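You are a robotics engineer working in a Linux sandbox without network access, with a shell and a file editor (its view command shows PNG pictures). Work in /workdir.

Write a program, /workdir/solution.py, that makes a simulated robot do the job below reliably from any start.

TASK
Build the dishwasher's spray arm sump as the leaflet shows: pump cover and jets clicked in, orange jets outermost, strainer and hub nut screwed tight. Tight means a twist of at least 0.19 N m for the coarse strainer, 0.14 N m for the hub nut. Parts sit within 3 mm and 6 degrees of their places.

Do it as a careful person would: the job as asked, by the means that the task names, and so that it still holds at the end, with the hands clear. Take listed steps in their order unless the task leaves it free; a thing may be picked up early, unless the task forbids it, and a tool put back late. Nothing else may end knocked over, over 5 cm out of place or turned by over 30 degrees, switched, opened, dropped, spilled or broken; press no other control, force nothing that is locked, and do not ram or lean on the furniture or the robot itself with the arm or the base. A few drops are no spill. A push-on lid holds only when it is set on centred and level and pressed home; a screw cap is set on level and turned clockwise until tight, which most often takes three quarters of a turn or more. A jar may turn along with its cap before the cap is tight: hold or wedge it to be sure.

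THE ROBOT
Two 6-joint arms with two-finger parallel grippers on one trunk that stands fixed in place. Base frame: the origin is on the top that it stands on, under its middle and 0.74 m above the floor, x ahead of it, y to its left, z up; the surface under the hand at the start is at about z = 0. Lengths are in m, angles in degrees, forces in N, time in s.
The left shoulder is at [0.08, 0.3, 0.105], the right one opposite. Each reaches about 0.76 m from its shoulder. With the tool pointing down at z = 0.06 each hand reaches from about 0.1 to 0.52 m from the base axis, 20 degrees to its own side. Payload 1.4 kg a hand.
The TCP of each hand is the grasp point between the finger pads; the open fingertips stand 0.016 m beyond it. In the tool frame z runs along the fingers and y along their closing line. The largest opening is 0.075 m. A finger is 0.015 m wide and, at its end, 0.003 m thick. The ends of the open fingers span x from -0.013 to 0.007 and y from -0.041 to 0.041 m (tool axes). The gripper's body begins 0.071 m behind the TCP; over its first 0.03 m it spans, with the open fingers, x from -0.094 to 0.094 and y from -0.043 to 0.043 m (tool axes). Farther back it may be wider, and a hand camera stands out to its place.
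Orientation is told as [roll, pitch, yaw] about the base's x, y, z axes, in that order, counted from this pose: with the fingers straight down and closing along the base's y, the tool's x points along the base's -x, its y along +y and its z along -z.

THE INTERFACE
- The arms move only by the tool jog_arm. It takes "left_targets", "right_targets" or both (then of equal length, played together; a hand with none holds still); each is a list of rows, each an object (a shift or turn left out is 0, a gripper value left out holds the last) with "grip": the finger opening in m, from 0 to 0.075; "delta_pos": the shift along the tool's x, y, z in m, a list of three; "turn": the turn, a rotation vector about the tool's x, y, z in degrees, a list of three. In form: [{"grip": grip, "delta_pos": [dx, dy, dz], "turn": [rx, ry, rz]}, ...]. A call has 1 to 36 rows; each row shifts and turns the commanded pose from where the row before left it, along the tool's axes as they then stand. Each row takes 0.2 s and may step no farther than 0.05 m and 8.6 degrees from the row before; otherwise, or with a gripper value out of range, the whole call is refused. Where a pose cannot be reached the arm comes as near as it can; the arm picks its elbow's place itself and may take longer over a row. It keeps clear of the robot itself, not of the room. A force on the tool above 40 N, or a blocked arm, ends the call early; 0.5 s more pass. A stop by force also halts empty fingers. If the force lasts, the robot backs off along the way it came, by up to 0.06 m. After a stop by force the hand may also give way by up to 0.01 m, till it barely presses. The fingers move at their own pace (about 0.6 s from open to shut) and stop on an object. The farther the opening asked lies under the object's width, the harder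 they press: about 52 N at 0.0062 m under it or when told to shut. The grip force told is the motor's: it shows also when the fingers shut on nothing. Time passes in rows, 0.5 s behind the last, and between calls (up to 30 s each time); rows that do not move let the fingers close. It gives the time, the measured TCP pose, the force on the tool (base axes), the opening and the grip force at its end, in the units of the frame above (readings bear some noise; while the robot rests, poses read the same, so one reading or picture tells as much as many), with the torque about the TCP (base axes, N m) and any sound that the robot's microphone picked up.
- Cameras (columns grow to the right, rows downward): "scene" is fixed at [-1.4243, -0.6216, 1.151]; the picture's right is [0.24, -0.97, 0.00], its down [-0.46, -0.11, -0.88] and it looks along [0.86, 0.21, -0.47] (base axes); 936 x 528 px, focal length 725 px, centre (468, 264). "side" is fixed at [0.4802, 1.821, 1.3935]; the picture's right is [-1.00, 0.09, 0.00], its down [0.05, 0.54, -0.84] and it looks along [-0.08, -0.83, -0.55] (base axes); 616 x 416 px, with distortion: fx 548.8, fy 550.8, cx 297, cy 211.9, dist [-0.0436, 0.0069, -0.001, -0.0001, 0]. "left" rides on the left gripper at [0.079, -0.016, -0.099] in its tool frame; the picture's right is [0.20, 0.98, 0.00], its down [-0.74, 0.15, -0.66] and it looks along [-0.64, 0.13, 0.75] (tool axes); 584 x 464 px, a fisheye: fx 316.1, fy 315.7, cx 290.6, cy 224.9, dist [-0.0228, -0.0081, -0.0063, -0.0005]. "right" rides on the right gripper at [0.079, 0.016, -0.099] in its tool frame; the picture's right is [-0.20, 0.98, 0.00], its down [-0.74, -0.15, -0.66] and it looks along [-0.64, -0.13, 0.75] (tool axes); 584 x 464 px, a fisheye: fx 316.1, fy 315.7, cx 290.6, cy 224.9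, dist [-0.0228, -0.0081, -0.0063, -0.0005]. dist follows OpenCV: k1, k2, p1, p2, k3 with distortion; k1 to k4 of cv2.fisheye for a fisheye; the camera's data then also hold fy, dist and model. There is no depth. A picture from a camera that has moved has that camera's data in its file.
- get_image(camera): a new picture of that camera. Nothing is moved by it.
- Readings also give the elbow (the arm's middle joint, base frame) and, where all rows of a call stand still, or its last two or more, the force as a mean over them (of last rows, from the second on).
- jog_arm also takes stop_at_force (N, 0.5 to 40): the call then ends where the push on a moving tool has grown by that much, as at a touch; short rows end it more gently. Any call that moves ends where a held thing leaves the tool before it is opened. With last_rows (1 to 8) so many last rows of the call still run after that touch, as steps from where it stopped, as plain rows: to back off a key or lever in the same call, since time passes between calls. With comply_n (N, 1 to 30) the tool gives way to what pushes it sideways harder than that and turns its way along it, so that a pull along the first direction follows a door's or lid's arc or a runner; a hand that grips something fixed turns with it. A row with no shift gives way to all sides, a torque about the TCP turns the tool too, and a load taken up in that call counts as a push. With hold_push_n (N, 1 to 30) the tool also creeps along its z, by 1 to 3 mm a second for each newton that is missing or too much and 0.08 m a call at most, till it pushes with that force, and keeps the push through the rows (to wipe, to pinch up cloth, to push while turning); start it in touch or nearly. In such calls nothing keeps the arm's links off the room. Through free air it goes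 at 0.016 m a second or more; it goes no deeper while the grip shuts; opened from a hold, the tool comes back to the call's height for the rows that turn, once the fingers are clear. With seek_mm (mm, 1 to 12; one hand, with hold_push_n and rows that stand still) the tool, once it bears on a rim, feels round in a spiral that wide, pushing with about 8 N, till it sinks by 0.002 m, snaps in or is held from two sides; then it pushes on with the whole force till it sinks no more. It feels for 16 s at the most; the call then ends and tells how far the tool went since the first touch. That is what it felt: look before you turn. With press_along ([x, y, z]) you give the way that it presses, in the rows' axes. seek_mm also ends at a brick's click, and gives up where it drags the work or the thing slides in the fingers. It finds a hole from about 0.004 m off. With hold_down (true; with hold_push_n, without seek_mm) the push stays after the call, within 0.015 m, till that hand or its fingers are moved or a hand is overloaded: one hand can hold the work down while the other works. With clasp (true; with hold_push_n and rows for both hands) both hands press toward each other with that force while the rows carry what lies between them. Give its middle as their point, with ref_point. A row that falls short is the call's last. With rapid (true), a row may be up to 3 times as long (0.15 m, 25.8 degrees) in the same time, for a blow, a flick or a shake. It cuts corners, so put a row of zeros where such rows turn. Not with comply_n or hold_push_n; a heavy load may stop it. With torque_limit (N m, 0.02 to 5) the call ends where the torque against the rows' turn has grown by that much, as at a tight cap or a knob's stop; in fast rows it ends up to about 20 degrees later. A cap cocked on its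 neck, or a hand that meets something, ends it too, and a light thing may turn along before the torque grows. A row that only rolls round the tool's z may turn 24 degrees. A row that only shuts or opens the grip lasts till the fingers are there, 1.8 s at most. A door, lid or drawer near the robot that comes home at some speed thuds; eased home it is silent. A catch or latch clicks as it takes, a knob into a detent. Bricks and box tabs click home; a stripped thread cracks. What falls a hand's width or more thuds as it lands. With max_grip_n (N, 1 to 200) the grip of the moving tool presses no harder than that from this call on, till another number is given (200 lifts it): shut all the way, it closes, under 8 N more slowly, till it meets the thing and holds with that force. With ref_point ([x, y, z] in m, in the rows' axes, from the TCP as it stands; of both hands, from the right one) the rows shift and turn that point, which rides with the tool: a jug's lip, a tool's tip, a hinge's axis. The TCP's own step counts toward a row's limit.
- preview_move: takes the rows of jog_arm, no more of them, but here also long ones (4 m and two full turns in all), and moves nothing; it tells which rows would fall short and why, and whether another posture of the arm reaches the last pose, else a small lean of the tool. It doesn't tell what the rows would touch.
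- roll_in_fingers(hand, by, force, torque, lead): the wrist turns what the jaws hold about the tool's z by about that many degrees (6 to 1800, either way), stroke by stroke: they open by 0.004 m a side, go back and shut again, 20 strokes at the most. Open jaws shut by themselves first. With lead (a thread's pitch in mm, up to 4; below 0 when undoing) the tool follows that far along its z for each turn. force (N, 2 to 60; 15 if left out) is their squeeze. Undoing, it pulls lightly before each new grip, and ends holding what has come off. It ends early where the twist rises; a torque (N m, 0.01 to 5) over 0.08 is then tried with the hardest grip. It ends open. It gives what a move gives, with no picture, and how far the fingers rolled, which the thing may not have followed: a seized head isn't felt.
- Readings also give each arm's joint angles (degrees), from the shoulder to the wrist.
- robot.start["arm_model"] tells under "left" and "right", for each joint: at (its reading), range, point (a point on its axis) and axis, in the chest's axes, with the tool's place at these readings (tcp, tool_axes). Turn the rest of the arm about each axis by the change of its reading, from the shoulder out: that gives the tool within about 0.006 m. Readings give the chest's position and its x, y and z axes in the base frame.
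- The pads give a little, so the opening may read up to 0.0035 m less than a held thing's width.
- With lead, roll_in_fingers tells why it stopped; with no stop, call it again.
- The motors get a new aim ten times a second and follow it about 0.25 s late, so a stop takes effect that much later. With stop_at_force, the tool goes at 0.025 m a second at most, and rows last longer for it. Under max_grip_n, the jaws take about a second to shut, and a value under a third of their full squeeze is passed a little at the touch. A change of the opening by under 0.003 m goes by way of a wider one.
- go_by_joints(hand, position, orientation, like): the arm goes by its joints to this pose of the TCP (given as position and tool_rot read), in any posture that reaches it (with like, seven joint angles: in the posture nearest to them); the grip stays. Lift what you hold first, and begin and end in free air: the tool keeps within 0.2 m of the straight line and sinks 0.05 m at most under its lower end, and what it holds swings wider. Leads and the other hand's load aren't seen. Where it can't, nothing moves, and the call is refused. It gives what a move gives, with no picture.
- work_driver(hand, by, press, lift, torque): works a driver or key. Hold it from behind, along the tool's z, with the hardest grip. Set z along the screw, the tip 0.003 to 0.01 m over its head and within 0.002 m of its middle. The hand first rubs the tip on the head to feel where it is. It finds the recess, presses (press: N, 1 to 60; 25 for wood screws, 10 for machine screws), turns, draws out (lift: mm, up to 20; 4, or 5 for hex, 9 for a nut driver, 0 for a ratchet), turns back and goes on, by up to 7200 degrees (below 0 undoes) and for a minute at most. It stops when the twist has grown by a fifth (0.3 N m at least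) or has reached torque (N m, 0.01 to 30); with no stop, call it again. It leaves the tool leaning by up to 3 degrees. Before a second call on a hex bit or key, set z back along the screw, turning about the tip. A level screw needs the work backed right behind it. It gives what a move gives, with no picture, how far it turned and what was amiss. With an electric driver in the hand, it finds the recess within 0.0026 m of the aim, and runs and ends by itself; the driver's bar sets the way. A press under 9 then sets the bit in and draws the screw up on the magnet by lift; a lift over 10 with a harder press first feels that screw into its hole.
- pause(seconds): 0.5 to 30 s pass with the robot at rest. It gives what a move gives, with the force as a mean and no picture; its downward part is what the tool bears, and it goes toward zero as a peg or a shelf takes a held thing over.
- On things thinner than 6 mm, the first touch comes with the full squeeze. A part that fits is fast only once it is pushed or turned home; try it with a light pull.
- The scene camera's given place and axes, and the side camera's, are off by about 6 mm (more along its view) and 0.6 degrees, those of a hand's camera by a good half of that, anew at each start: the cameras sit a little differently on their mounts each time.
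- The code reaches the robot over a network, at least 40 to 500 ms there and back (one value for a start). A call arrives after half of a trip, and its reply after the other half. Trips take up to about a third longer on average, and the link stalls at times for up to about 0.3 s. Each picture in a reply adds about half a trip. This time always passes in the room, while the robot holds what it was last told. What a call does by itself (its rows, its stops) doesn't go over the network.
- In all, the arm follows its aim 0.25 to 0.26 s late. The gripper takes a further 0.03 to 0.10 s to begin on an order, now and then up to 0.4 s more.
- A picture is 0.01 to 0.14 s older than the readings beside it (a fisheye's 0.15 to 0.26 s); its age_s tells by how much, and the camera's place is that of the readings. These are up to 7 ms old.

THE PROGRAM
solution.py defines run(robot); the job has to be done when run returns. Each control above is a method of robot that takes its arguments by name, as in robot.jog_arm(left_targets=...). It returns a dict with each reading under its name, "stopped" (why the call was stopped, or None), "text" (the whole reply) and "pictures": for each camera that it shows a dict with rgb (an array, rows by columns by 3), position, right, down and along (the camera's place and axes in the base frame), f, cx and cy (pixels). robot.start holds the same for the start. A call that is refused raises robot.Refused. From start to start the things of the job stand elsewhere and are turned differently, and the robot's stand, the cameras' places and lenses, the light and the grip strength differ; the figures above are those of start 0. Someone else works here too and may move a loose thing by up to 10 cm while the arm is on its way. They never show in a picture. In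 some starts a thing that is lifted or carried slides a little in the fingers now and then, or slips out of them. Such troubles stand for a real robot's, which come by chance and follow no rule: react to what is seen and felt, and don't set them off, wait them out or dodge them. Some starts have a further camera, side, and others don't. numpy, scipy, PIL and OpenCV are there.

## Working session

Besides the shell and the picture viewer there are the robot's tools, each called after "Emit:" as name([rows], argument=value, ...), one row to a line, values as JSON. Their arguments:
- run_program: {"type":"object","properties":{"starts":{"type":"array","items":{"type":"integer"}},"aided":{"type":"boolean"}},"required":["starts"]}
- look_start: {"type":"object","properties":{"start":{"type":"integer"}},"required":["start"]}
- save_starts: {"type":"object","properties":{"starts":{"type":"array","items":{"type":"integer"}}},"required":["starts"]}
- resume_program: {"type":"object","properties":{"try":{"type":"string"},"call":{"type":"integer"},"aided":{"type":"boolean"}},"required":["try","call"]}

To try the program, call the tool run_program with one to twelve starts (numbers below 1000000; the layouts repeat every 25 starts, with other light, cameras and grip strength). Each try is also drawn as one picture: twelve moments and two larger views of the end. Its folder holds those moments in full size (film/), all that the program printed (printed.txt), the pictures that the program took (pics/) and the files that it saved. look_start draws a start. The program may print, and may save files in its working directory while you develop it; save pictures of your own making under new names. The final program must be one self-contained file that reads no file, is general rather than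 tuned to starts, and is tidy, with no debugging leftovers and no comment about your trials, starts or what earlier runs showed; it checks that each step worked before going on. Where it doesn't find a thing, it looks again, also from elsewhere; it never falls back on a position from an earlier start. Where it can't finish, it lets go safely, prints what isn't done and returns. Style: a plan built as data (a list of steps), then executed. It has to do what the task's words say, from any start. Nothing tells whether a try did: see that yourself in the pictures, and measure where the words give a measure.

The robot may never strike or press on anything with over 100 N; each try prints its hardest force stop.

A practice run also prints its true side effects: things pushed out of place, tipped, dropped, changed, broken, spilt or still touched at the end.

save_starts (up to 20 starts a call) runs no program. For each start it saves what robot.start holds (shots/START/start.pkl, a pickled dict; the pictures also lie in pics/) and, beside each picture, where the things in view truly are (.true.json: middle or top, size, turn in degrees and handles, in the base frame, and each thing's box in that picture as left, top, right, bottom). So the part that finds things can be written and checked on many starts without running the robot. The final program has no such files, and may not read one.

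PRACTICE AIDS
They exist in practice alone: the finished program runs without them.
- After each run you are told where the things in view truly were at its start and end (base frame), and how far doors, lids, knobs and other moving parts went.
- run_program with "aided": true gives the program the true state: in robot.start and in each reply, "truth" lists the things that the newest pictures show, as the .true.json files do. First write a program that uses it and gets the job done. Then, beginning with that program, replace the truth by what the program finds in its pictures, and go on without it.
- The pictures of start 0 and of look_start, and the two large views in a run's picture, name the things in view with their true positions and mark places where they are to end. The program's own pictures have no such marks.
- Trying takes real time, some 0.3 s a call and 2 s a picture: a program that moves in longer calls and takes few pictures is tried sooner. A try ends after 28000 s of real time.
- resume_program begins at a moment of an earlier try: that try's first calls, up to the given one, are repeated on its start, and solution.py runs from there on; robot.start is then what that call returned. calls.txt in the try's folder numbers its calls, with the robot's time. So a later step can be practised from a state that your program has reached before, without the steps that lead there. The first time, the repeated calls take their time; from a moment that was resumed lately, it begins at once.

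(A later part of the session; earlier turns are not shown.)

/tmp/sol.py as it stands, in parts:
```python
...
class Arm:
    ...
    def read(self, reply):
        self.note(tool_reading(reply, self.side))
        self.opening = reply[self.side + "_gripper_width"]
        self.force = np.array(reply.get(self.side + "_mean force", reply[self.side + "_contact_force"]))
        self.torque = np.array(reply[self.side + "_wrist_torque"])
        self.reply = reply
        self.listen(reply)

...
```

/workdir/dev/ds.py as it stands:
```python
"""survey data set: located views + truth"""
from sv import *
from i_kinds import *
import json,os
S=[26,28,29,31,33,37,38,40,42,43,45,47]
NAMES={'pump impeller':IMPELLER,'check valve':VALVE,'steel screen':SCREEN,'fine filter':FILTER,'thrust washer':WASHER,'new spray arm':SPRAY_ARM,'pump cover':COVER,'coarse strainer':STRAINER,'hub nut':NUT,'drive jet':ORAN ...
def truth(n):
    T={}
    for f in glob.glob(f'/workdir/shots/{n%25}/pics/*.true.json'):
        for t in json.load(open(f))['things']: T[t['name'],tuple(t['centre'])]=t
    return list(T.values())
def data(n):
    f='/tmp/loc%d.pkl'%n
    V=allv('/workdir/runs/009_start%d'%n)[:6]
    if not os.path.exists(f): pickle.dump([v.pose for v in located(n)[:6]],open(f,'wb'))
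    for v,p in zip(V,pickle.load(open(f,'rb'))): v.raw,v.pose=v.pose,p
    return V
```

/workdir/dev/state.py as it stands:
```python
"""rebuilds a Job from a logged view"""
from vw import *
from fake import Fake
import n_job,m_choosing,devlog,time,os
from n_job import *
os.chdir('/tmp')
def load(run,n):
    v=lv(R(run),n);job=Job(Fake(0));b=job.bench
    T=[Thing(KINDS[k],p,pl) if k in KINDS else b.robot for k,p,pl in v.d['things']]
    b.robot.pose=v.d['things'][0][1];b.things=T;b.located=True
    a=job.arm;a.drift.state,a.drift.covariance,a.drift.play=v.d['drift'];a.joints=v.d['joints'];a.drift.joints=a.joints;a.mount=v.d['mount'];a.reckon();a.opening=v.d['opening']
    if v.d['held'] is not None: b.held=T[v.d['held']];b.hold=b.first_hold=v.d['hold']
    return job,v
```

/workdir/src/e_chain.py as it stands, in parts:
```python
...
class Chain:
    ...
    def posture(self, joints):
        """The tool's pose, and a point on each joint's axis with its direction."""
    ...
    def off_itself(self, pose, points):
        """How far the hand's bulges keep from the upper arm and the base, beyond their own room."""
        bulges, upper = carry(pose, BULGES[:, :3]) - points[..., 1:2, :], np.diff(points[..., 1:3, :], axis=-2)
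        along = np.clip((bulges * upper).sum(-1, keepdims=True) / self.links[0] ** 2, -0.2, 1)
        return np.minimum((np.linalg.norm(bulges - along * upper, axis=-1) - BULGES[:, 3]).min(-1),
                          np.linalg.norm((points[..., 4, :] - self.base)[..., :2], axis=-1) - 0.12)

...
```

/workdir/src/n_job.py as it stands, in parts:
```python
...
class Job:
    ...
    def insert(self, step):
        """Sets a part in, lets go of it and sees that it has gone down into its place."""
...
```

```bash
cd /workdir; ls runs/026_start215/pics | head -40; sed -n 60,125p src/g_parts.py; cat /tmp/pm.py
```

```text
000_left.json
000_left.png
000_right.json
000_right.png
000_scene.json
000_scene.png
000_side.json
000_side.png
004_right.json
004_right.png
006_right.json
006_right.png
008_right.json
008_right.png
011_right.json
011_right.png
013_right.json
013_right.png
016_right.json
016_right.png
018_right.json
018_right.png
020_right.json
020_right.png
023_right.json
023_right.png
027_right.json
027_right.png
029_right.json
029_right.png
033_right.json
033_right.png
039_right.json
039_right.png
042_right.json
042_right.png
045_right.json
045_right.png
049_right.json
049_right.png
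    shape = Shape().lathe([(17.25, 0), (17.25, 3.1)], GREEN).tube(11, 3, 10)
    return shape.lathe([(7.4, 12), (7.4, 24)], GREEN).hole(3, 24).hole(3, 0, up=-1)


def cover_shape():
    shape = Shape().lathe([(27.8, 0), (27.8, 23), (26.4, 27.6)], WHITE, crease=LIGHT)
    return shape.hole(24.5, 0, up=-1)


def screen_shape():
    shape = Shape().prism(rectangle(119, 74), 0, 3, EITHER, EITHER)
    shape.hole(30.3, 3, (-73.8, -10.2), EITHER, EITHER).hole(18, 3, (0, 31.5), EITHER, EITHER)
    shape.prism(rectangle(24.5, 4.8, (13.1, -30.2)), 3, 24.3, DARK, EITHER, step=3)
    for low, high in (((-119, -74), (-104, 74)), ((-104, -74), (-43, -41)), ((-104, 20), (-43, 74)),
                      ((-43, -74), (-18, 74)), ((-18, -74), (18, 13)), ((-18, 50), (18, 74)),
                      ((18, -74), (119, 74))):
        shape.solid((*low, 0), (*high, 3))
    return shape.solid((-11.4, -35, 3), (37.4, -25.8, 24.1))


def filter_shape():
    shape = Shape().lathe([(28.05, 0), (28.05, 62.2)], YELLOW, bore=25, crease=LIGHT)
    shape.stripe(28.05, 44.2, YELLOW, 1).stripe(28.05, 7.8, YELLOW, -1)
    return shape.hole(24.95, 62.2).hole(24.95, 0, up=-1)


def strainer_shape():
    shape = Shape().lathe([(21.5, 0), (23.2, 3.6), (23.2, 40), (27.7, 40), (27.7, 43.4)], BLACK)
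    shape.prism(rectangle(20.6, 5.7), 43.4, 60.1, BLACK, EITHER, step=2, foot=False)
    return shape.solid((-20.6, -5.7, 43.4), (20.6, 5.7, 60.1))


def washer_shape():
    shape = Shape().lathe([(16.1, 0), (16.1, 3.7)], WHITE, bore=8.9, crease=LIGHT)
    return shape.hole(8.9, 3.7, paint=WHITE).hole(8.9, 0, paint=WHITE, up=-1)


def spray_arm_shape():
    half = [(150, 9.3), (144, 14.4), (4, 22.1), (-4, 22.1), (-144, 14.4), (-150, 9.3)]
    shape = Shape().prism(half + [(-x, -y) for x, y in half], 0, 16.2, WHITE, step=5).hole(8.9, 16.2)
    for side in (-1, 1):
        for x in JET_HOLES:
            shape.hole(5.4, 16.2, (side * x, 0))
        for near in range(0, 150, 25):
            width, ends = 21 - near / 19, sorted([side * near, side * (near + 25)])
            shape.solid((ends[0], -width, 0), (ends[1], width, 16.2))
    return shape


def nut_shape():
    return Shape().lathe([(16.1, 0), (16.1, 18.4), (14.1, 21.8)], BLACK).hole(8.5, 0, up=-1)


def jet_shape(paint):
    shape = Shape().lathe([(3.5, 0), (4.5, 2.3), (4.5, 8), (7.75, 8), (7.75, 18.7), (5.7, 22)], paint)
    return shape.hole(1.6, 22)


def cup_shape():
    shape = Shape().lathe([(27.5, 0), (27.5, 85)], EITHER, bore=26, crease=LIGHT)
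    return shape.hole(26, 85)


def bottle_shape():
    shape = Shape().lathe([(21, 0), (21, 80), (17, 88), (11.5, 93)], EITHER)
    return shape.lathe([(11.5, 93), (11.5, 107), (7, 107), (7, 117)], BLACK)
import sys,glob,cv2,numpy as np
d=sys.argv[1]; ns=[int(x) for x in sys.argv[2:]]
ims=[]
for n in ns:
    im=cv2.imread(f'/workdir/runs/{d}/pics/{n:03d}_right.png')
    im=(255*(im/255.)**.75).astype(np.uint8)
    cv2.putText(im,str(n),(8,24),0,.8,(0,255,255),2); ims.append(im)
while len(ims)%3: ims.append(np.zeros_like(ims[0]))
cv2.imwrite('/tmp/last.png',np.vstack([np.hstack(ims[i:i+3]) for i in range(0,len(ims),3)]))
```

View /workdir/runs/026_start215/film.png

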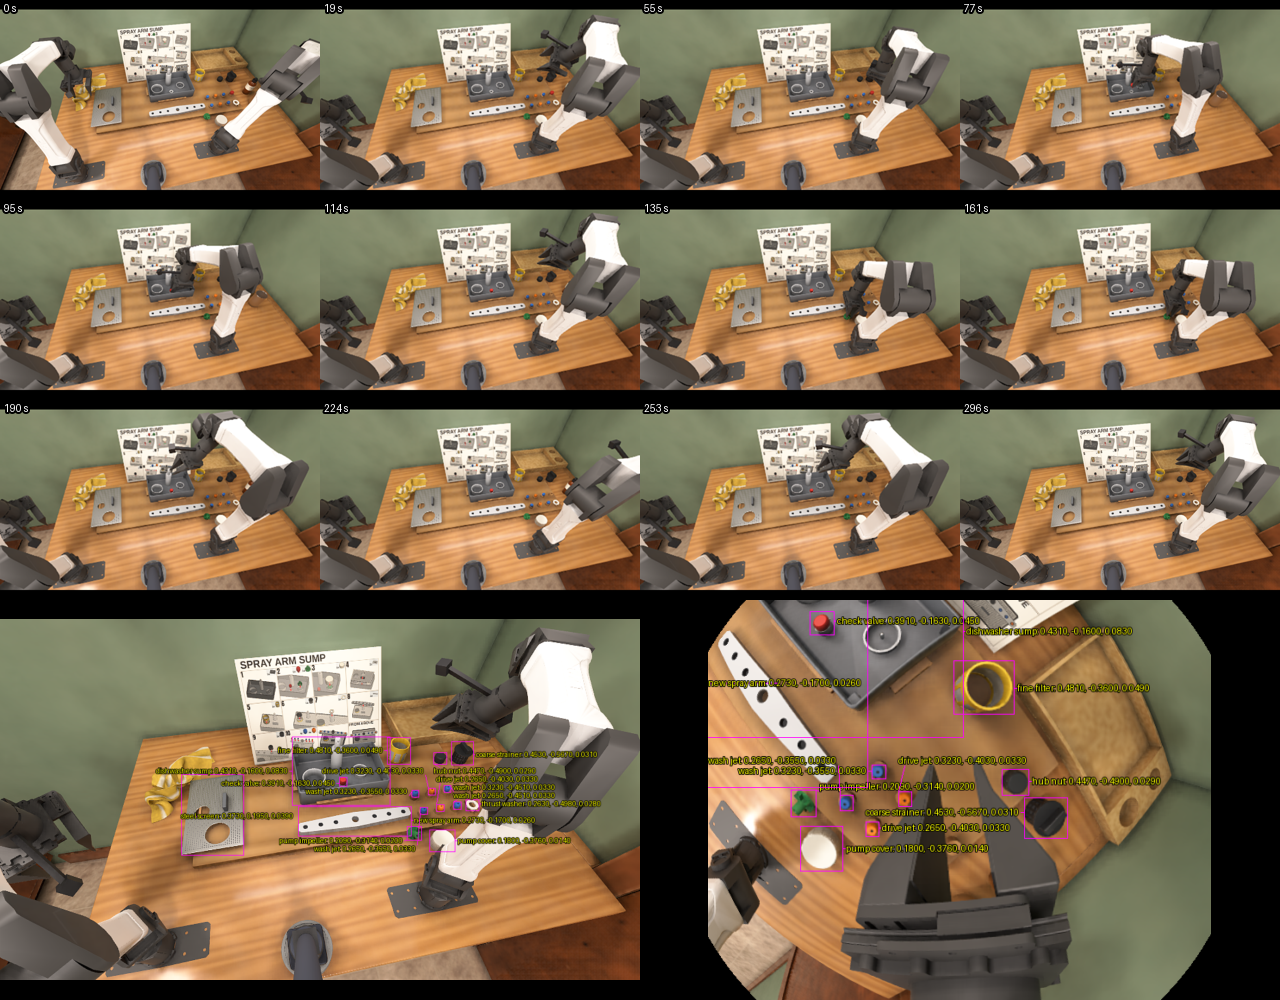

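```bash
cd /workdir; grep -n "=====\|TROUBLE\|grasp \| lay " runs/026_start218/dev.txt | cut -c1-200 | sed -n 15,75p; cat dev/replay218b.py
```

```text
567:grasp coarse strainer width 41.20 tool z [34.5 -1.9 -93.8] joints [-23.5 28.1 64.8 68.0 6.9 20.5]
638:grasp coarse strainer width 11.20 tool z [19.7 37.4 -90.6] joints [27.0 19.5 70.4 69.3 14.1 32.7]
662:grasp coarse strainer width 41.20 tool z [27.3 32.3 -90.6] joints [27.9 18.0 73.0 65.6 9.0 19.9]
696:grasp coarse strainer width 11.20 tool z [27.7 32.0 -90.6] joints [28.0 17.9 73.4 65.2 8.8 19.3]
726:===== insert thrust washer 0
728:grasp thrust washer width 32.20 tool z [25.2 0.0 -96.8] joints [-46.9 0.8 108.3 60.9 10.6 46.0]
791:===== insert spray arm 0
797:grasp spray arm width 44.20 tool z [-16.3 20.1 -96.6] joints [60.9 3.0 106.9 64.4 13.9 72.6]
872:===== screw hub nut 0
873:  lay 127.71 True [130.0 -112.5 17.4] axis [93.3 25.0 -25.9]
874:grasp hub nut width 32.20 tool z [-38.5 19.4 -90.2] joints [-15.4 0.7 125.9 78.5 4.9 -13.8]
907:TROUBLE the fingers do not get round the hub nut 
908:===== screw hub nut 1
942:  lay 103.58 True [130.0 -112.5 17.4] axis [93.3 25.0 -25.9]
943:grasp hub nut width 32.20 tool z [-38.4 20.4 -90.0] joints [-15.7 1.1 125.5 78.7 5.3 -13.4]
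976:TROUBLE the fingers do not get round the hub nut 
977:===== screw hub nut 2
1011:TROUBLE the hub nut cannot be taken hold of where it lies 
1012:===== screw hub nut 3
1046:  lay 99.68 True [130.0 -112.5 17.4] axis [93.3 25.0 -25.9]
1047:grasp hub nut width 32.20 tool z [-37.9 20.7 -90.2] joints [-16.4 1.0 126.4 77.7 5.2 -12.7]
1078:TROUBLE the fingers do not get round the hub nut 
1079:===== screw hub nut 4
1113:  lay 99.68 True [130.0 -112.5 17.4] axis [93.3 25.0 -25.9]
1114:grasp hub nut width 32.20 tool z [-38.3 20.3 -90.1] joints [-15.8 1.0 125.4 78.8 5.2 -13.5]
1154:grasp hub nut width 32.20 tool z [-16.9 18.7 -96.8] joints [70.6 -15.2 125.4 62.7 12.8 63.9]
1172:TROUBLE the jaws have not shut on the hub nut 
1173:===== screw hub nut 5
1214:  lay 165.88 True [130.0 -112.5 17.4] axis [93.3 25.0 -25.9]
1215:grasp hub nut width 32.20 tool z [9.8 -38.5 -91.8] joints [75.7 20.6 99.9 80.3 -10.9 27.3]
1294:  lay 234.30 True [322.5 50.0 33.7] axis [34.2 0.0 94.0]
1295:grasp hub nut width 32.20 tool z [-42.8 -9.1 -89.9] joints [51.1 16.3 105.6 78.8 16.0 -36.3]
1370:grasp hub nut width 32.20 tool z [40.3 0.0 -91.5] joints [57.1 29.9 71.0 65.6 -19.8 -54.8]
1445:grasp hub nut width 32.20 tool z [17.8 61.8 -76.6] joints [8.0 19.9 61.5 79.8 35.9 59.8]
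1729:===== align spray arm 0
1751:===== click blue jet 0
1753:grasp blue jet width 15.40 tool z [27.1 -16.0 -94.9] joints [-31.8 -0.3 107.4 54.5 0.4 1.8]
1824:===== click blue jet 0
1826:grasp blue jet width 15.40 tool z [-0.6 -37.6 -92.7] joints [-33.1 -9.7 116.0 61.5 -18.5 -54.8]
1880:===== align spray arm 0
1885:===== click blue jet 0
1887:grasp blue jet width 15.40 tool z [0.2 -26.8 -96.3] joints [-12.2 -1.1 107.3 70.3 -15.2 -77.3]
1952:===== click blue jet 0
1954:grasp blue jet width 15.40 tool z [16.8 -26.5 -95.0] joints [-14.4 -19.4 122.6 63.3 -12.4 -44.3]
2048:===== align spray arm 0
2053:===== click orange jet 0
2055:grasp orange jet width 15.40 tool z [14.7 -26.2 -95.4] joints [-21.4 -2.5 109.6 59.2 -11.0 -37.3]
2105:===== click orange jet 0
2107:grasp orange jet width 15.40 tool z [23.2 -39.1 -89.1] joints [-22.1 -23.7 127.0 54.5 -16.0 -34.9]
2159:===== align spray arm 0
import sys; sys.path.insert(0,'/workdir/dev')
from state import *
import json
from PIL import Image
import devlog
devlog.F=sys.stdout; devlog.view=lambda *a,**k:0
job,v=load('026_start218',250)
b,a=job.bench,job.arm
def pic(n):
    d=json.load(open('/workdir/runs/025_start218/pics/%03d_right.json'%n)); d['rgb']=np.array(Image.open('/workdir/runs/025_start218/pics/%03d_right.png'%n).convert('RGB')); return d
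cur=[0]
class R_:
    def get_image(s,camera): return dict(pictures={'right':pic(cur[0])})
a.robot=R_()
st=json.load(open('/workdir/runs/025_start218/pics/000_right.json'))
fil,stn=b.one(FILTER),b.one(STRAINER); step=PLAN[5]
print('filter',fil.pose[:3,3]*1000,'tub',b.one(TUB).pose[:3,3]*1000, 'seat',job.planner.seats(PLAN[4])[0,:3,3]*1000)
b.pinch=STRAINER.pinches[1]; a.opening=0.0405
b.held=None; b.things.remove(stn)
job.to_seat(fil,PLAN[4]); a.opening=0.058
seq=iter([245,247,249,251,254,256,258,260,262,265,267,269,271,273,275,277,279])
def look_from(j):
    cur[0]=next(seq); return b.look()
job.look_from=look_from
devlog.F=open('/dev/null','w')
job.orient(); 
devlog.F=open('/tmp/o.txt','w',buffering=1)
job.survey()
seat=job.planner.seats(step)[0]
for t in b.loose():
    if t.kind is STRAINER: print('strainer',(t.pose-seat)[:3,3]*1000,t.pose[:3,2]*100,step.admits((t.pose - seat)[:3, 3] / MM))
```

```bash
cd /workdir; cat src/d_matching.py; cat src/devlog.py dev/stub.py dev/build
```

```text
from b_shapes import *  # DEV


# ---------------------------------------------------------------- pictures

class Lens:
    """The fisheye of a hand camera."""

    def __init__(self, picture):
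        self.focal = np.array([picture["f"], picture.get("fy", picture["f"])])
        self.centre = np.array([picture["cx"], picture["cy"]])
        self.terms = np.append(np.array(picture.get("dist", [0] * 4))[3::-1], 1)

    def project(self, points):
        off_axis = np.hypot(points[..., 0], points[..., 1]) + 1e-12
        angle = np.arctan2(off_axis, points[..., 2])
        bent = np.minimum(angle, 1.3)
        radius = angle * np.polyval(self.terms, bent * bent)
        return self.centre + self.focal * points[..., :2] * (radius / off_axis)[..., None]

    def rays(self, pixels):
        flat = (np.asarray(pixels, float) - self.centre) / self.focal
        radius = angle = np.hypot(flat[..., 0], flat[..., 1]) + 1e-12
        for _ in range(8):
            angle = radius / np.polyval(self.terms, angle * angle)
        sideways = flat * (np.sin(angle) / radius)[..., None]
        return np.concatenate([sideways, np.cos(angle)[..., None]], axis=-1)


def camera_pose(picture):
    axes = np.array([picture["right"], picture["down"], picture["along"]], float).T
    return frame(picture["position"], Rotation.from_matrix(axes).as_matrix())


def sample(image, pixels):
    return cv2.remap(image, pixels.astype(np.float32), None, cv2.INTER_LINEAR,
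                     borderMode=cv2.BORDER_REPLICATE)


class View:
    """A picture, the pose of its camera, and the mask of the pixels that show the room."""

    def __init__(self, picture):
        self.lens, self.pose = Lens(picture), camera_pose(picture)
        self.rgb = np.asarray(picture["rgb"])
        self.colour = cv2.GaussianBlur(self.rgb.astype(np.float32), (0, 0), 0.7)
        red, green, blue = np.log(self.colour + 10).transpose(2, 0, 1)
        self.tone = np.dstack([(red + green + blue) / 3, red - green, green - blue])
        rows, columns = np.indices(red.shape)
        off_centre = np.hypot(columns - self.lens.centre[0], rows - self.lens.centre[1])
        self.free = off_centre < self.lens.focal[0] * 0.96
        self.free[:3] = self.free[-3:] = self.free[:, :3] = self.free[:, -3:] = False

    @property
    def eye(self):
        return self.pose[:3, 3]

    def project(self, points):
        return self.lens.project(carry(inverse(self.pose), points))

    def rays(self, pixels):
        return self.lens.rays(pixels) @ self.pose[:3, :3].T

    def beside(self, pieces):
        """The mask of the free pixels beside convex pieces, which are given by points."""
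        covered = np.zeros(self.free.shape, np.uint8)
        for points in pieces:
            cv2.fillConvexPoly(covered, cv2.convexHull(np.rint(self.project(points)).astype(np.int32)), 1)
        return self.free & (cv2.dilate(covered, np.ones((5, 5), np.uint8)) == 0)

    def shows(self, pixels):
        limits = np.array(self.free.shape[::-1]) - 1
        columns, rows = np.moveaxis(np.clip(np.rint(pixels), 0, limits).astype(int), -1, 0)
        return self.free[rows, columns]

    def stain(self, paint):
        """The mask of the pixels that have this paint."""
        wooden = self.free & (self.tone[..., 1:] > 0.15).all(-1)
        wood = np.median(self.tone[wooden | (wooden.sum() < 500)], axis=0)
        return cv2.inRange(self.tone - wood, *HUES[paint]) > 0

    def visible(self, shape, pose, others=()):
        """The shape's edges that this view shows, in the shape's frame."""
        eye = carry(inverse(pose), self.eye)
        edges = shape.edges(eye)
        points = carry(pose, edges.point)
        keep = self.shows(self.project(points))
        keep[keep] = ~shape.hides(edges.point[keep], eye)
        for other, other_pose in others:
            into = inverse(other_pose)
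            keep[keep] = ~other.hides(carry(into, points[keep]), carry(into, self.eye), 0.0003)
        return Edges(*(column[keep] for column in edges))

    def trace(self, edges, pose):
        """Pixels of the edges and their outward normals in the picture."""
        pixels, ahead, outside = self.project(carry(pose, [
            edges.point, edges.point + 1e-4 * edges.tangent, edges.point + 1e-4 * edges.outward]))
        normals = unit((ahead - pixels)[:, ::-1] * [1, -1])
        return pixels, normals * np.sign(((outside - pixels) * normals).sum(1, keepdims=True))

    def find(self, pixels, normals, paint, reach):
        """For each edge point, how far out along its normal the edge shows, and how clearly."""
        steps = np.arange(-np.ceil(2 * reach) - 5, np.ceil(2 * reach) + 6) / 2
        track = pixels[:, None] + steps[:, None] * normals[:, None]
        aside = normals[:, None, ::-1] * [1, -1]
        tone, colour = (sum(sample(image, track + k * aside) for k in (-1, 0, 1)) / 3
                        for image in (self.tone, self.colour))
        drop = contrast(tone[:, :-4] - tone[:, 4:], paint[:, None])
        peak = np.zeros(drop.shape, bool)
        peak[:, 1:-1] = (drop[:, 1:-1] >= drop[:, :-2]) & (drop[:, 1:-1] > drop[:, 2:])
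        clarity = np.where(peak & (drop > 0.035), drop / (np.abs(drop) + 0.12), 0)
        best = (clarity * np.exp(-(steps[2:-2] / reach) ** 2)).argmax(1)
        index = np.arange(len(best))
        change = colour[:, :-4] - colour[:, 4:]
        slope = (change * unit(change[index, best])[:, None]).sum(2)
        near = np.clip(best[:, None] + np.arange(-2, 3), 1, slope.shape[1] - 2)
        top = near[index, slope[index[:, None], near].argmax(1)]
        before, middle, after = (slope[index, top + k] for k in (-1, 0, 1))
        fraction = np.clip((after - before) / np.maximum(4 * middle - 2 * (before + after), 1e-6),
                           -0.5, 0.5)
        return steps[top + 2] + fraction / 2, clarity[index, best]


def contrast(change, paint):
    """How much a change of tone looks like stepping from the paint off its edge."""
    return np.where(paint.any(-1), (change * paint).sum(-1), 0.8 * np.abs(change).max(-1))


# ---------------------------------------------------------------- matching models with pictures

Match = namedtuple("Match", "pose support count spread")


def freedom(pivot, shift, turn, axes=np.eye(3)):
    """The ways in which a pose may be off, as twists of one standard deviation each."""
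    shifts = np.broadcast_to(shift, 3)[:, None] * axes.T
    turns = np.radians(np.broadcast_to(turn, 3))[:, None] * axes.T
    return np.block([[shifts, np.zeros((3, 3))], [np.cross(pivot, turns), turns]])


def screw(twist):
    """The motion that a twist (shift at the origin, turn in radians) makes."""
    angle = np.linalg.norm(twist[3:]) + 1e-9
    cross = np.cross(np.eye(3), twist[3:] / angle)
    bend = (np.eye(3) + (1 - np.cos(angle)) / angle * cross
            + (1 - np.sin(angle) / angle) * cross @ cross)
    return frame(bend @ twist[:3], spin(np.degrees(twist[3:])))


def twist_of(motion):
    turn = np.radians(spin_of(motion))
    return np.append(motion[:3, 3] - np.cross(turn, motion[:3, 3]) / 2, turn)


def pixel_motion(view, points, ways):
    """How the pixels of these points move with each of the twists."""
    motion = ways[:, None, :3] + np.cross(ways[:, None, 3:], points)
    return (view.project(points + 0.01 * motion) - view.project(points)) / 0.01


def refine(views, shape, pose, ways, others=(), reaches=(6, 4, 3, 2, 1.5, 1.5), start=None):
    """Draws a shape onto the edges that the views show, within the given ways."""
    amounts = np.zeros(len(ways)) if start is None else start.copy()
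    found = total = 0
    for reach in reaches:
        now = screw(amounts @ ways) @ pose
        slopes, offsets, clarities = [np.zeros((0, len(ways)))], [[]], [[]]
        for view in views:
            edges = view.visible(shape, now, others)
            if len(edges.point):
                pixels, normals = view.trace(edges, now)
                offset, clarity = view.find(pixels, normals, edges.paint, reach)
                motion = pixel_motion(view, carry(now, edges.point), ways)
                slopes.append((motion * normals).sum(2).T)
                offsets.append(offset)
                clarities.append(clarity)
        slope, offset, clarity = map(np.concatenate, (slopes, offsets, clarities))
        step, left = np.zeros(len(ways)), offset
        for _ in range(4):
            weight = clarity / (1 + (left / (0.45 * reach)) ** 2) ** 2 / (0.6 * reach) ** 2
            stiffness = slope.T @ (slope * weight[:, None]) + np.eye(len(ways))
            step = np.linalg.solve(stiffness, slope.T @ (weight * offset) - amounts)
            left = offset - slope @ step
        amounts += step
        found, total = (np.minimum(2 * clarity, 1) * np.exp(-left ** 2 / 2)).sum(), len(left)
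    spread = np.linalg.cholesky(np.linalg.inv(stiffness)).T @ ways
    return Match(screw(amounts @ ways) @ pose, found / max(total, 1), found, spread)


def search(view, shape, pose, ways, others=(), keep=4):
    """Like refine, but for a first guess that may be many pixels off."""
    edges = view.visible(shape, pose, others)
    if len(edges.point) < 10:
        return Match(pose, 0, 0, ways)
    edges = Edges(*(column[::len(column) // 300 + 1] for column in edges))
    pixels, normals = view.trace(edges, pose)
    motion = pixel_motion(view, carry(pose, edges.point), ways)
    across = (motion * normals).sum(2)
    sizes, axes = np.linalg.eigh(across @ across.T / len(pixels))
    random = np.random.default_rng(0)
    amounts = np.zeros((1, len(ways)))
    for scatter, blur, count, survivors in ((99, 4, 1500, 30), (4, 2.5, 1200, 30), (2, 1.5, 900, 30)):
        widths = np.minimum(1.2, scatter / np.sqrt(np.maximum(sizes, 1e-9)))
        noise = random.normal(size=(count, len(ways))) * widths @ axes.T
        amounts = np.vstack([amounts, amounts[np.arange(count) % len(amounts)] + noise])
        moved = pixels + np.tensordot(amounts, motion, 1)
        tone = cv2.GaussianBlur(view.tone, (0, 0), blur)
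        change = sample(tone, moved - blur * normals) - sample(tone, moved + blur * normals)
        drop = contrast(change, edges.paint) * view.shows(moved)
        score = (drop / (np.abs(drop) + 0.15)).sum(1) - 0.5 * (amounts ** 2).sum(1)
        amounts = distinct(amounts[np.argsort(-score)[:300]], across, blur / 2, survivors)
    matches = [refine([view], shape, pose, ways, others, (4, 3, 2, 1.5, 1.5), start)
               for start in distinct(amounts, across, 3, keep)]
    return max(matches, key=lambda match: match.count)


def distinct(amounts, across, apart, count):
    """The first few guesses that differ from each other by more than so many pixels."""
    looks, chosen = amounts @ across, []
    while len(amounts) and len(chosen) < count:
        chosen.append(amounts[0])
        far = np.sqrt(((looks - looks[0]) ** 2).mean(1)) > apart
        amounts, looks = amounts[far], looks[far]
    return np.array(chosen)
import numpy as np,pickle,time,os,cv2
cv2.setNumThreads(1)
F=None;N=[0];V=[]
def f():
    global F
    if F is None: F=open('dev.txt','w',buffering=1)
    return F
def fmt(a):
    if isinstance(a,(np.ndarray,list,tuple)):
        try: return '['+' '.join('%.1f'%x for x in np.ravel(a))+']'
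        except Exception: return str(a)
    if isinstance(a,(float,np.floating)): return '%.2f'%a
    return str(a)
def say(*a): f().write(' '.join(fmt(x) for x in a)+'\n')
def call(arm,opt):
    N[0]+=1;r=arm.reply
    extra=[l for l in r['text'].split('\n') if not l.startswith(("hardest","stops so far",'left','right_','right joints','chest','time','head','truth'))]
    say('    c%d'%N[0],arm.side[0],'t%.0f'%r['time'],arm.pose[:3,3]*1000,'w%.1f'%(arm.opening*1000),'g%.0f'%r[arm.side+'_grip_force'],'F',arm.force,'T[%.2f %.2f %.2f]'%tuple(arm.torque),'lag',arm.aim-arm.joints,{k:v for k,v in opt.items() if k!='press_along'} or '',' | '.join(extra)[:300])
def view(v,bench,match=None,**k):
    N[0]+=1;os.makedirs('v',exist_ok=True);a=bench.arm
    for t in (a.truth if isinstance(getattr(a,'truth',None),list) else []): ALL[t['name'],tuple(np.round(t['centre'],2)) if 'jet' in t['name'] else 0]=t
    d=dict(pose=v.pose,free=np.packbits(v.free),png=cv2.imencode('.png',v.rgb)[1],lens=(v.lens.focal,v.lens.centre,v.lens.terms),tool=a.pose,opening=a.opening,mount=a.mount,joints=a.joints,truth=getattr(a,'truth',None),
      things=[(t.kind.name,t.pose,t.placed) for t in bench.things],held=bench.things.index(bench.held) if bench.held else None,hold=bench.hold,ways=a.drift.ways(),drift=(a.drift.state,a.drift.covariance,a.drift.play),**k)
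    pickle.dump(d,open('v/%04d.pkl'%N[0],'wb'));return N[0]
ALL={}
def truth(arm,thing,old=False):
    T=getattr(arm,'truth',None)
    if old: T=list(ALL.values())
    if not thing or not isinstance(T,list): return ''
    key=thing.kind.name.split()[-1];c=[t for t in T if key in t['name']]
    if not c: return ''
    t=min(c,key=lambda t:np.linalg.norm(t['centre']-thing.middle))
    return 'TRUE %s tilt %s yaw %s err %s'%(fmt(np.array(t['centre'])*1000),t['tilt'],t['yaw'],fmt((thing.middle-t['centre'])*1000))
import sys;sys.path.insert(0,'/workdir/dev')
from t5 import run
#!/usr/bin/env python3
"""build [out]: concatenates src into one file"""
import re,sys,glob
text=''
for k in 'abcdehfgijklmn':
    part=''.join(l for l in open(glob.glob('/workdir/src/%s_*.py'%k)[0]) if not l.rstrip().endswith('# DEV'))
    text+=part.strip('\n')+'\n\n\n'
text=re.sub(r'\n{4,}','\n\n\n',text).rstrip('\n')+'\n'
open(sys.argv[1] if len(sys.argv)>1 else '/workdir/solution.py','w').write(text)
print(text.count('\n'),'lines; longest',max(map(len,text.split('\n'))))
```

```bash
cd /workdir; cat dev/plantest.py; cat > /tmp/b.py <<'E'
import sys; sys.path.insert(0,'/workdir/dev')
from state import *
import glob,re
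job,v=load('026_start215',72); c=job.arm.chain
rows=[]
for f in sorted(glob.glob('/workdir/runs/0[12]*/dev.txt')):
    if int(f.split('/')[3][:3])<17: continue
    L=open(f).read().split('\n')
    for i,l in enumerate(L):
        if l.startswith('grasp '):
            j=np.array(l.split('joints [')[1].rstrip(']').split(),float)
            pose,pts,_=c.posture(j); s=c.off_itself(pose,pts)*1000
            out='ok'
            for m in L[i+1:]:
                if m.startswith('TROUBLE'): out=m[8:60];break
                if m.startswith(('grasp ','seat ','=====','  lay')) : break
            rows.append((s,f.split('/')[3],l[6:22],j,out))
rows.sort(key=lambda r:r[0])
print(len(rows))
for r in rows[:45]: print('%.1f'%r[0],*r[1:])
E
dev/py /tmp/b.py
```

```text
"""offline planning test on true layouts"""
from ds import *
from fake import Fake
import n_job,m_choosing,devlog,time,os
from n_job import *
os.chdir('/tmp');L=[]
m_choosing.say=lambda *a:L.append(' '.join(devlog.fmt(x) for x in a))
for n in [int(x) for x in sys.argv[1].split(',')]:
    job=Job(Fake(0));b=job.bench;V=data(n)
    for t in b.things[1:]: t.pose=J
    b.located=True;b.find_beside_sump(V)
    for step in PLAN[:9]:
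        ts=[t for t in b.loose() if t.kind is step.kind]
        if not ts: ts=[Thing(SCREEN,frame((.373,.195,.027),about(2,0)))];b.things+=ts
        t=ts[0];o=[];t0=time.time()
        for k in range(4):
            L.clear()
            if not (t.kind.stands and k<2 and angle_between(t.pose[:3,2],Z)>60) and job.planner.best_grasp(t,step):
                if o: print(n,t.kind.name,o,'then',L,'%.1fs'%(time.time()-t0))
                break
            L.clear()
            try: h,pose,(pinch,tool)=job.planner.best_lay(t,step)
            except Trouble as e: print(n,t.kind.name,o,e,t.middle.round(3),t.pose[:3,2].round(2));break
            o.append('axis %s '%t.pose[:3,2].round(2)+L[-1]+' w%.0f pick z %s put z %s'%(pinch.width*1000,(t.pose@tool)[:3,2].round(2),(pose@tool)[:3,2].round(2)))
            tilt=angle_between(pose[:3,2],Z);st=0 if tilt<60 and t.kind.stands else min(t.kind.tilts,key=lambda r:abs(r-90))
            t.pose=t.kind.resting(carry(pose,t.kind.middle)*[1,1,0]+Z*carry(pose,t.kind.corners)[:,2].min(),spin(unit(swing(Z,pose[:3,2]))*(st-tilt))@pose[:3,:3])
        else: print(n,t.kind.name,'FAIL',o)
        t.pose=job.planner.seats(step)[0];t.placed=True
952
-10.9 017_start118 hub nut width 32 [ 46.7  -5.7 132.2  77.2 -11.7  26. ] ok
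-3.8 018_start168 hub nut width 32 [-46.1   2.5 130.6  77.9  14.8 -25.2] the fingers do not get round the hub nut 
3.1 026_start218 hub nut width 32 [-16.4   1.  126.4  77.7   5.2 -12.7] the fingers do not get round the hub nut 
3.2 017_start147 pump cover width [-51.  -28.5 134.6  65.9  16.2 -24. ] ok
3.6 018_start172 pump cover width [-51.2 -28.6 134.8  65.3  16.1 -23.8] ok
4.6 017_start115 impeller width 1 [ -1.3  -1.2 116.5  79.4  -2.7   0.8] ok
4.6 026_start215 impeller width 1 [-14.2  -1.7 117.2  78.8   7.9   3. ] the fingers do not get round the impeller 
5.6 022_start190 impeller width 1 [-13.1  -0.9 116.3  79.3   7.    4.4] ok
5.8 026_start218 hub nut width 32 [-15.4   0.7 125.9  78.5   4.9 -13.8] the fingers do not get round the hub nut 
6.0 018_start159 spray arm width  [ 60.5 -26.3 134.4  55.4  11.4  36.2] ok
6.1 026_start218 hub nut width 32 [-15.7   1.1 125.5  78.7   5.3 -13.4] the fingers do not get round the hub nut 
6.4 026_start218 hub nut width 32 [-15.8   1.  125.4  78.8   5.2 -13.5] ok
6.6 022_start165 impeller width 1 [-14.    0.1 116.1  80.    7.9   3. ] ok
7.0 018_start167 pump cover width [ 56.8 -21.4 131.3  72.1  -1.5  63.2] ok
8.2 021_start143 hub nut width 32 [-14.3   0.3 126.   78.5   5.5 -14.7] ok
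8.5 022_start193 hub nut width 32 [-14.3   0.8 125.9  78.5   5.9 -14.6] ok
11.6 022_start165 pump cover width [-12.8 -17.4 129.8  71.9  -5.2  42.5] ok
11.8 017_start115 pump cover width [-21.6 -21.7 130.7  70.1  -0.4  36.6] ok
12.4 018_start154 impeller width 1 [-43.5 -27.9 130.7  62.3  12.   38.1] ok
12.5 017_start117 blue jet width 1 [-15.5 -21.3 124.3  58.6   0.1   0.6] ok
13.1 017_start117 pump cover width [ 54.8 -18.8 129.8  71.3  -1.   50.2] ok
13.9 022_start183 hub nut width 32 [-44.7 -27.9 133.8  61.2  13.2  43.1] ok
14.3 021_start129 impeller width 1 [-45.8 -33.3 133.7  61.1  15.3  44.3] ok
14.5 022_start192 hub nut width 32 [-69.6 -26.7 137.6  41.6  24.4  38.3] the hub nut is not where it was 
14.8 018_start158 hub nut width 32 [-44.6 -27.6 133.7  60.6  13.1  43. ] ok
14.8 021_start133 hub nut width 32 [-44.5 -27.7 133.7  60.7  13.   43. ] ok
15.8 018_start166 impeller width 1 [ 22.5 -31.7 132.5  66.4  -4.5 -25.2] ok
15.8 017_start108 hub nut width 32 [-45.1 -27.5 133.7  60.3  13.4  43.5] ok
16.4 017_start103 spray arm width  [ 58.1 -20.7 129.3  45.5  -8.    2.1] ok
16.4 018_start170 hub nut width 32 [-55.5 -23.7 131.7  69.4  24.5  85. ] ok
17.1 017_start103 blue jet width 1 [-16.3 -19.4 123.2  58.8   4.9  15.6] ok
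18.8 017_start110 hub nut width 32 [-53.1 -25.7 133.1  63.6  22.2  66.2] ok
20.6 017_start110 spray arm width  [ 46.5 -25.2 133.6  57.4  14.2  44.3] ok
21.6 022_start190 pump cover width [-43.2 -19.2 129.2  69.8   0.1 -31.9] ok
22.1 017_start117 hub nut width 32 [-70.9 -26.2 138.7  38.6  28.1  40.7] ok
22.2 018_start167 hub nut width 32 [-70.7 -26.3 138.4  38.5  28.1  40. ] ok
23.7 022_start179 impeller width 1 [-92.1  -6.6 135.9  61.7  43.8 -23.9] ok
24.1 022_start185 hub nut width 32 [-47.4 -24.2 131.8  63.5  16.8  61. ] ok
24.5 018_start164 impeller width 1 [ -79.3  -20.   133.9   62.6   21.3 -100.7] ok
24.7 022_start195 hub nut width 32 [-37.4 -18.9 128.4  75.4 -19.2 -98. ] ok
24.8 018_start172 spray arm width  [  8.1 -20.9 137.6  58.5  27.3 -73.4] ok
25.1 022_start192 hub nut width 32 [-49.1   4.5 114.3  77.1   1.9  -6.3] ok
25.1 021_start139 impeller width 1 [ -75.2  -21.5  132.8   63.9   15.7 -103.4] ok
25.2 021_start143 pump cover width [115.6  -8.5 137.   60.9 -38.   75.4] the arm was stopped: it would meet itself 
25.8 021_start135 hub nut width 32 [-52.1 -23.7 131.9  63.4  22.2  65.1] ok
```

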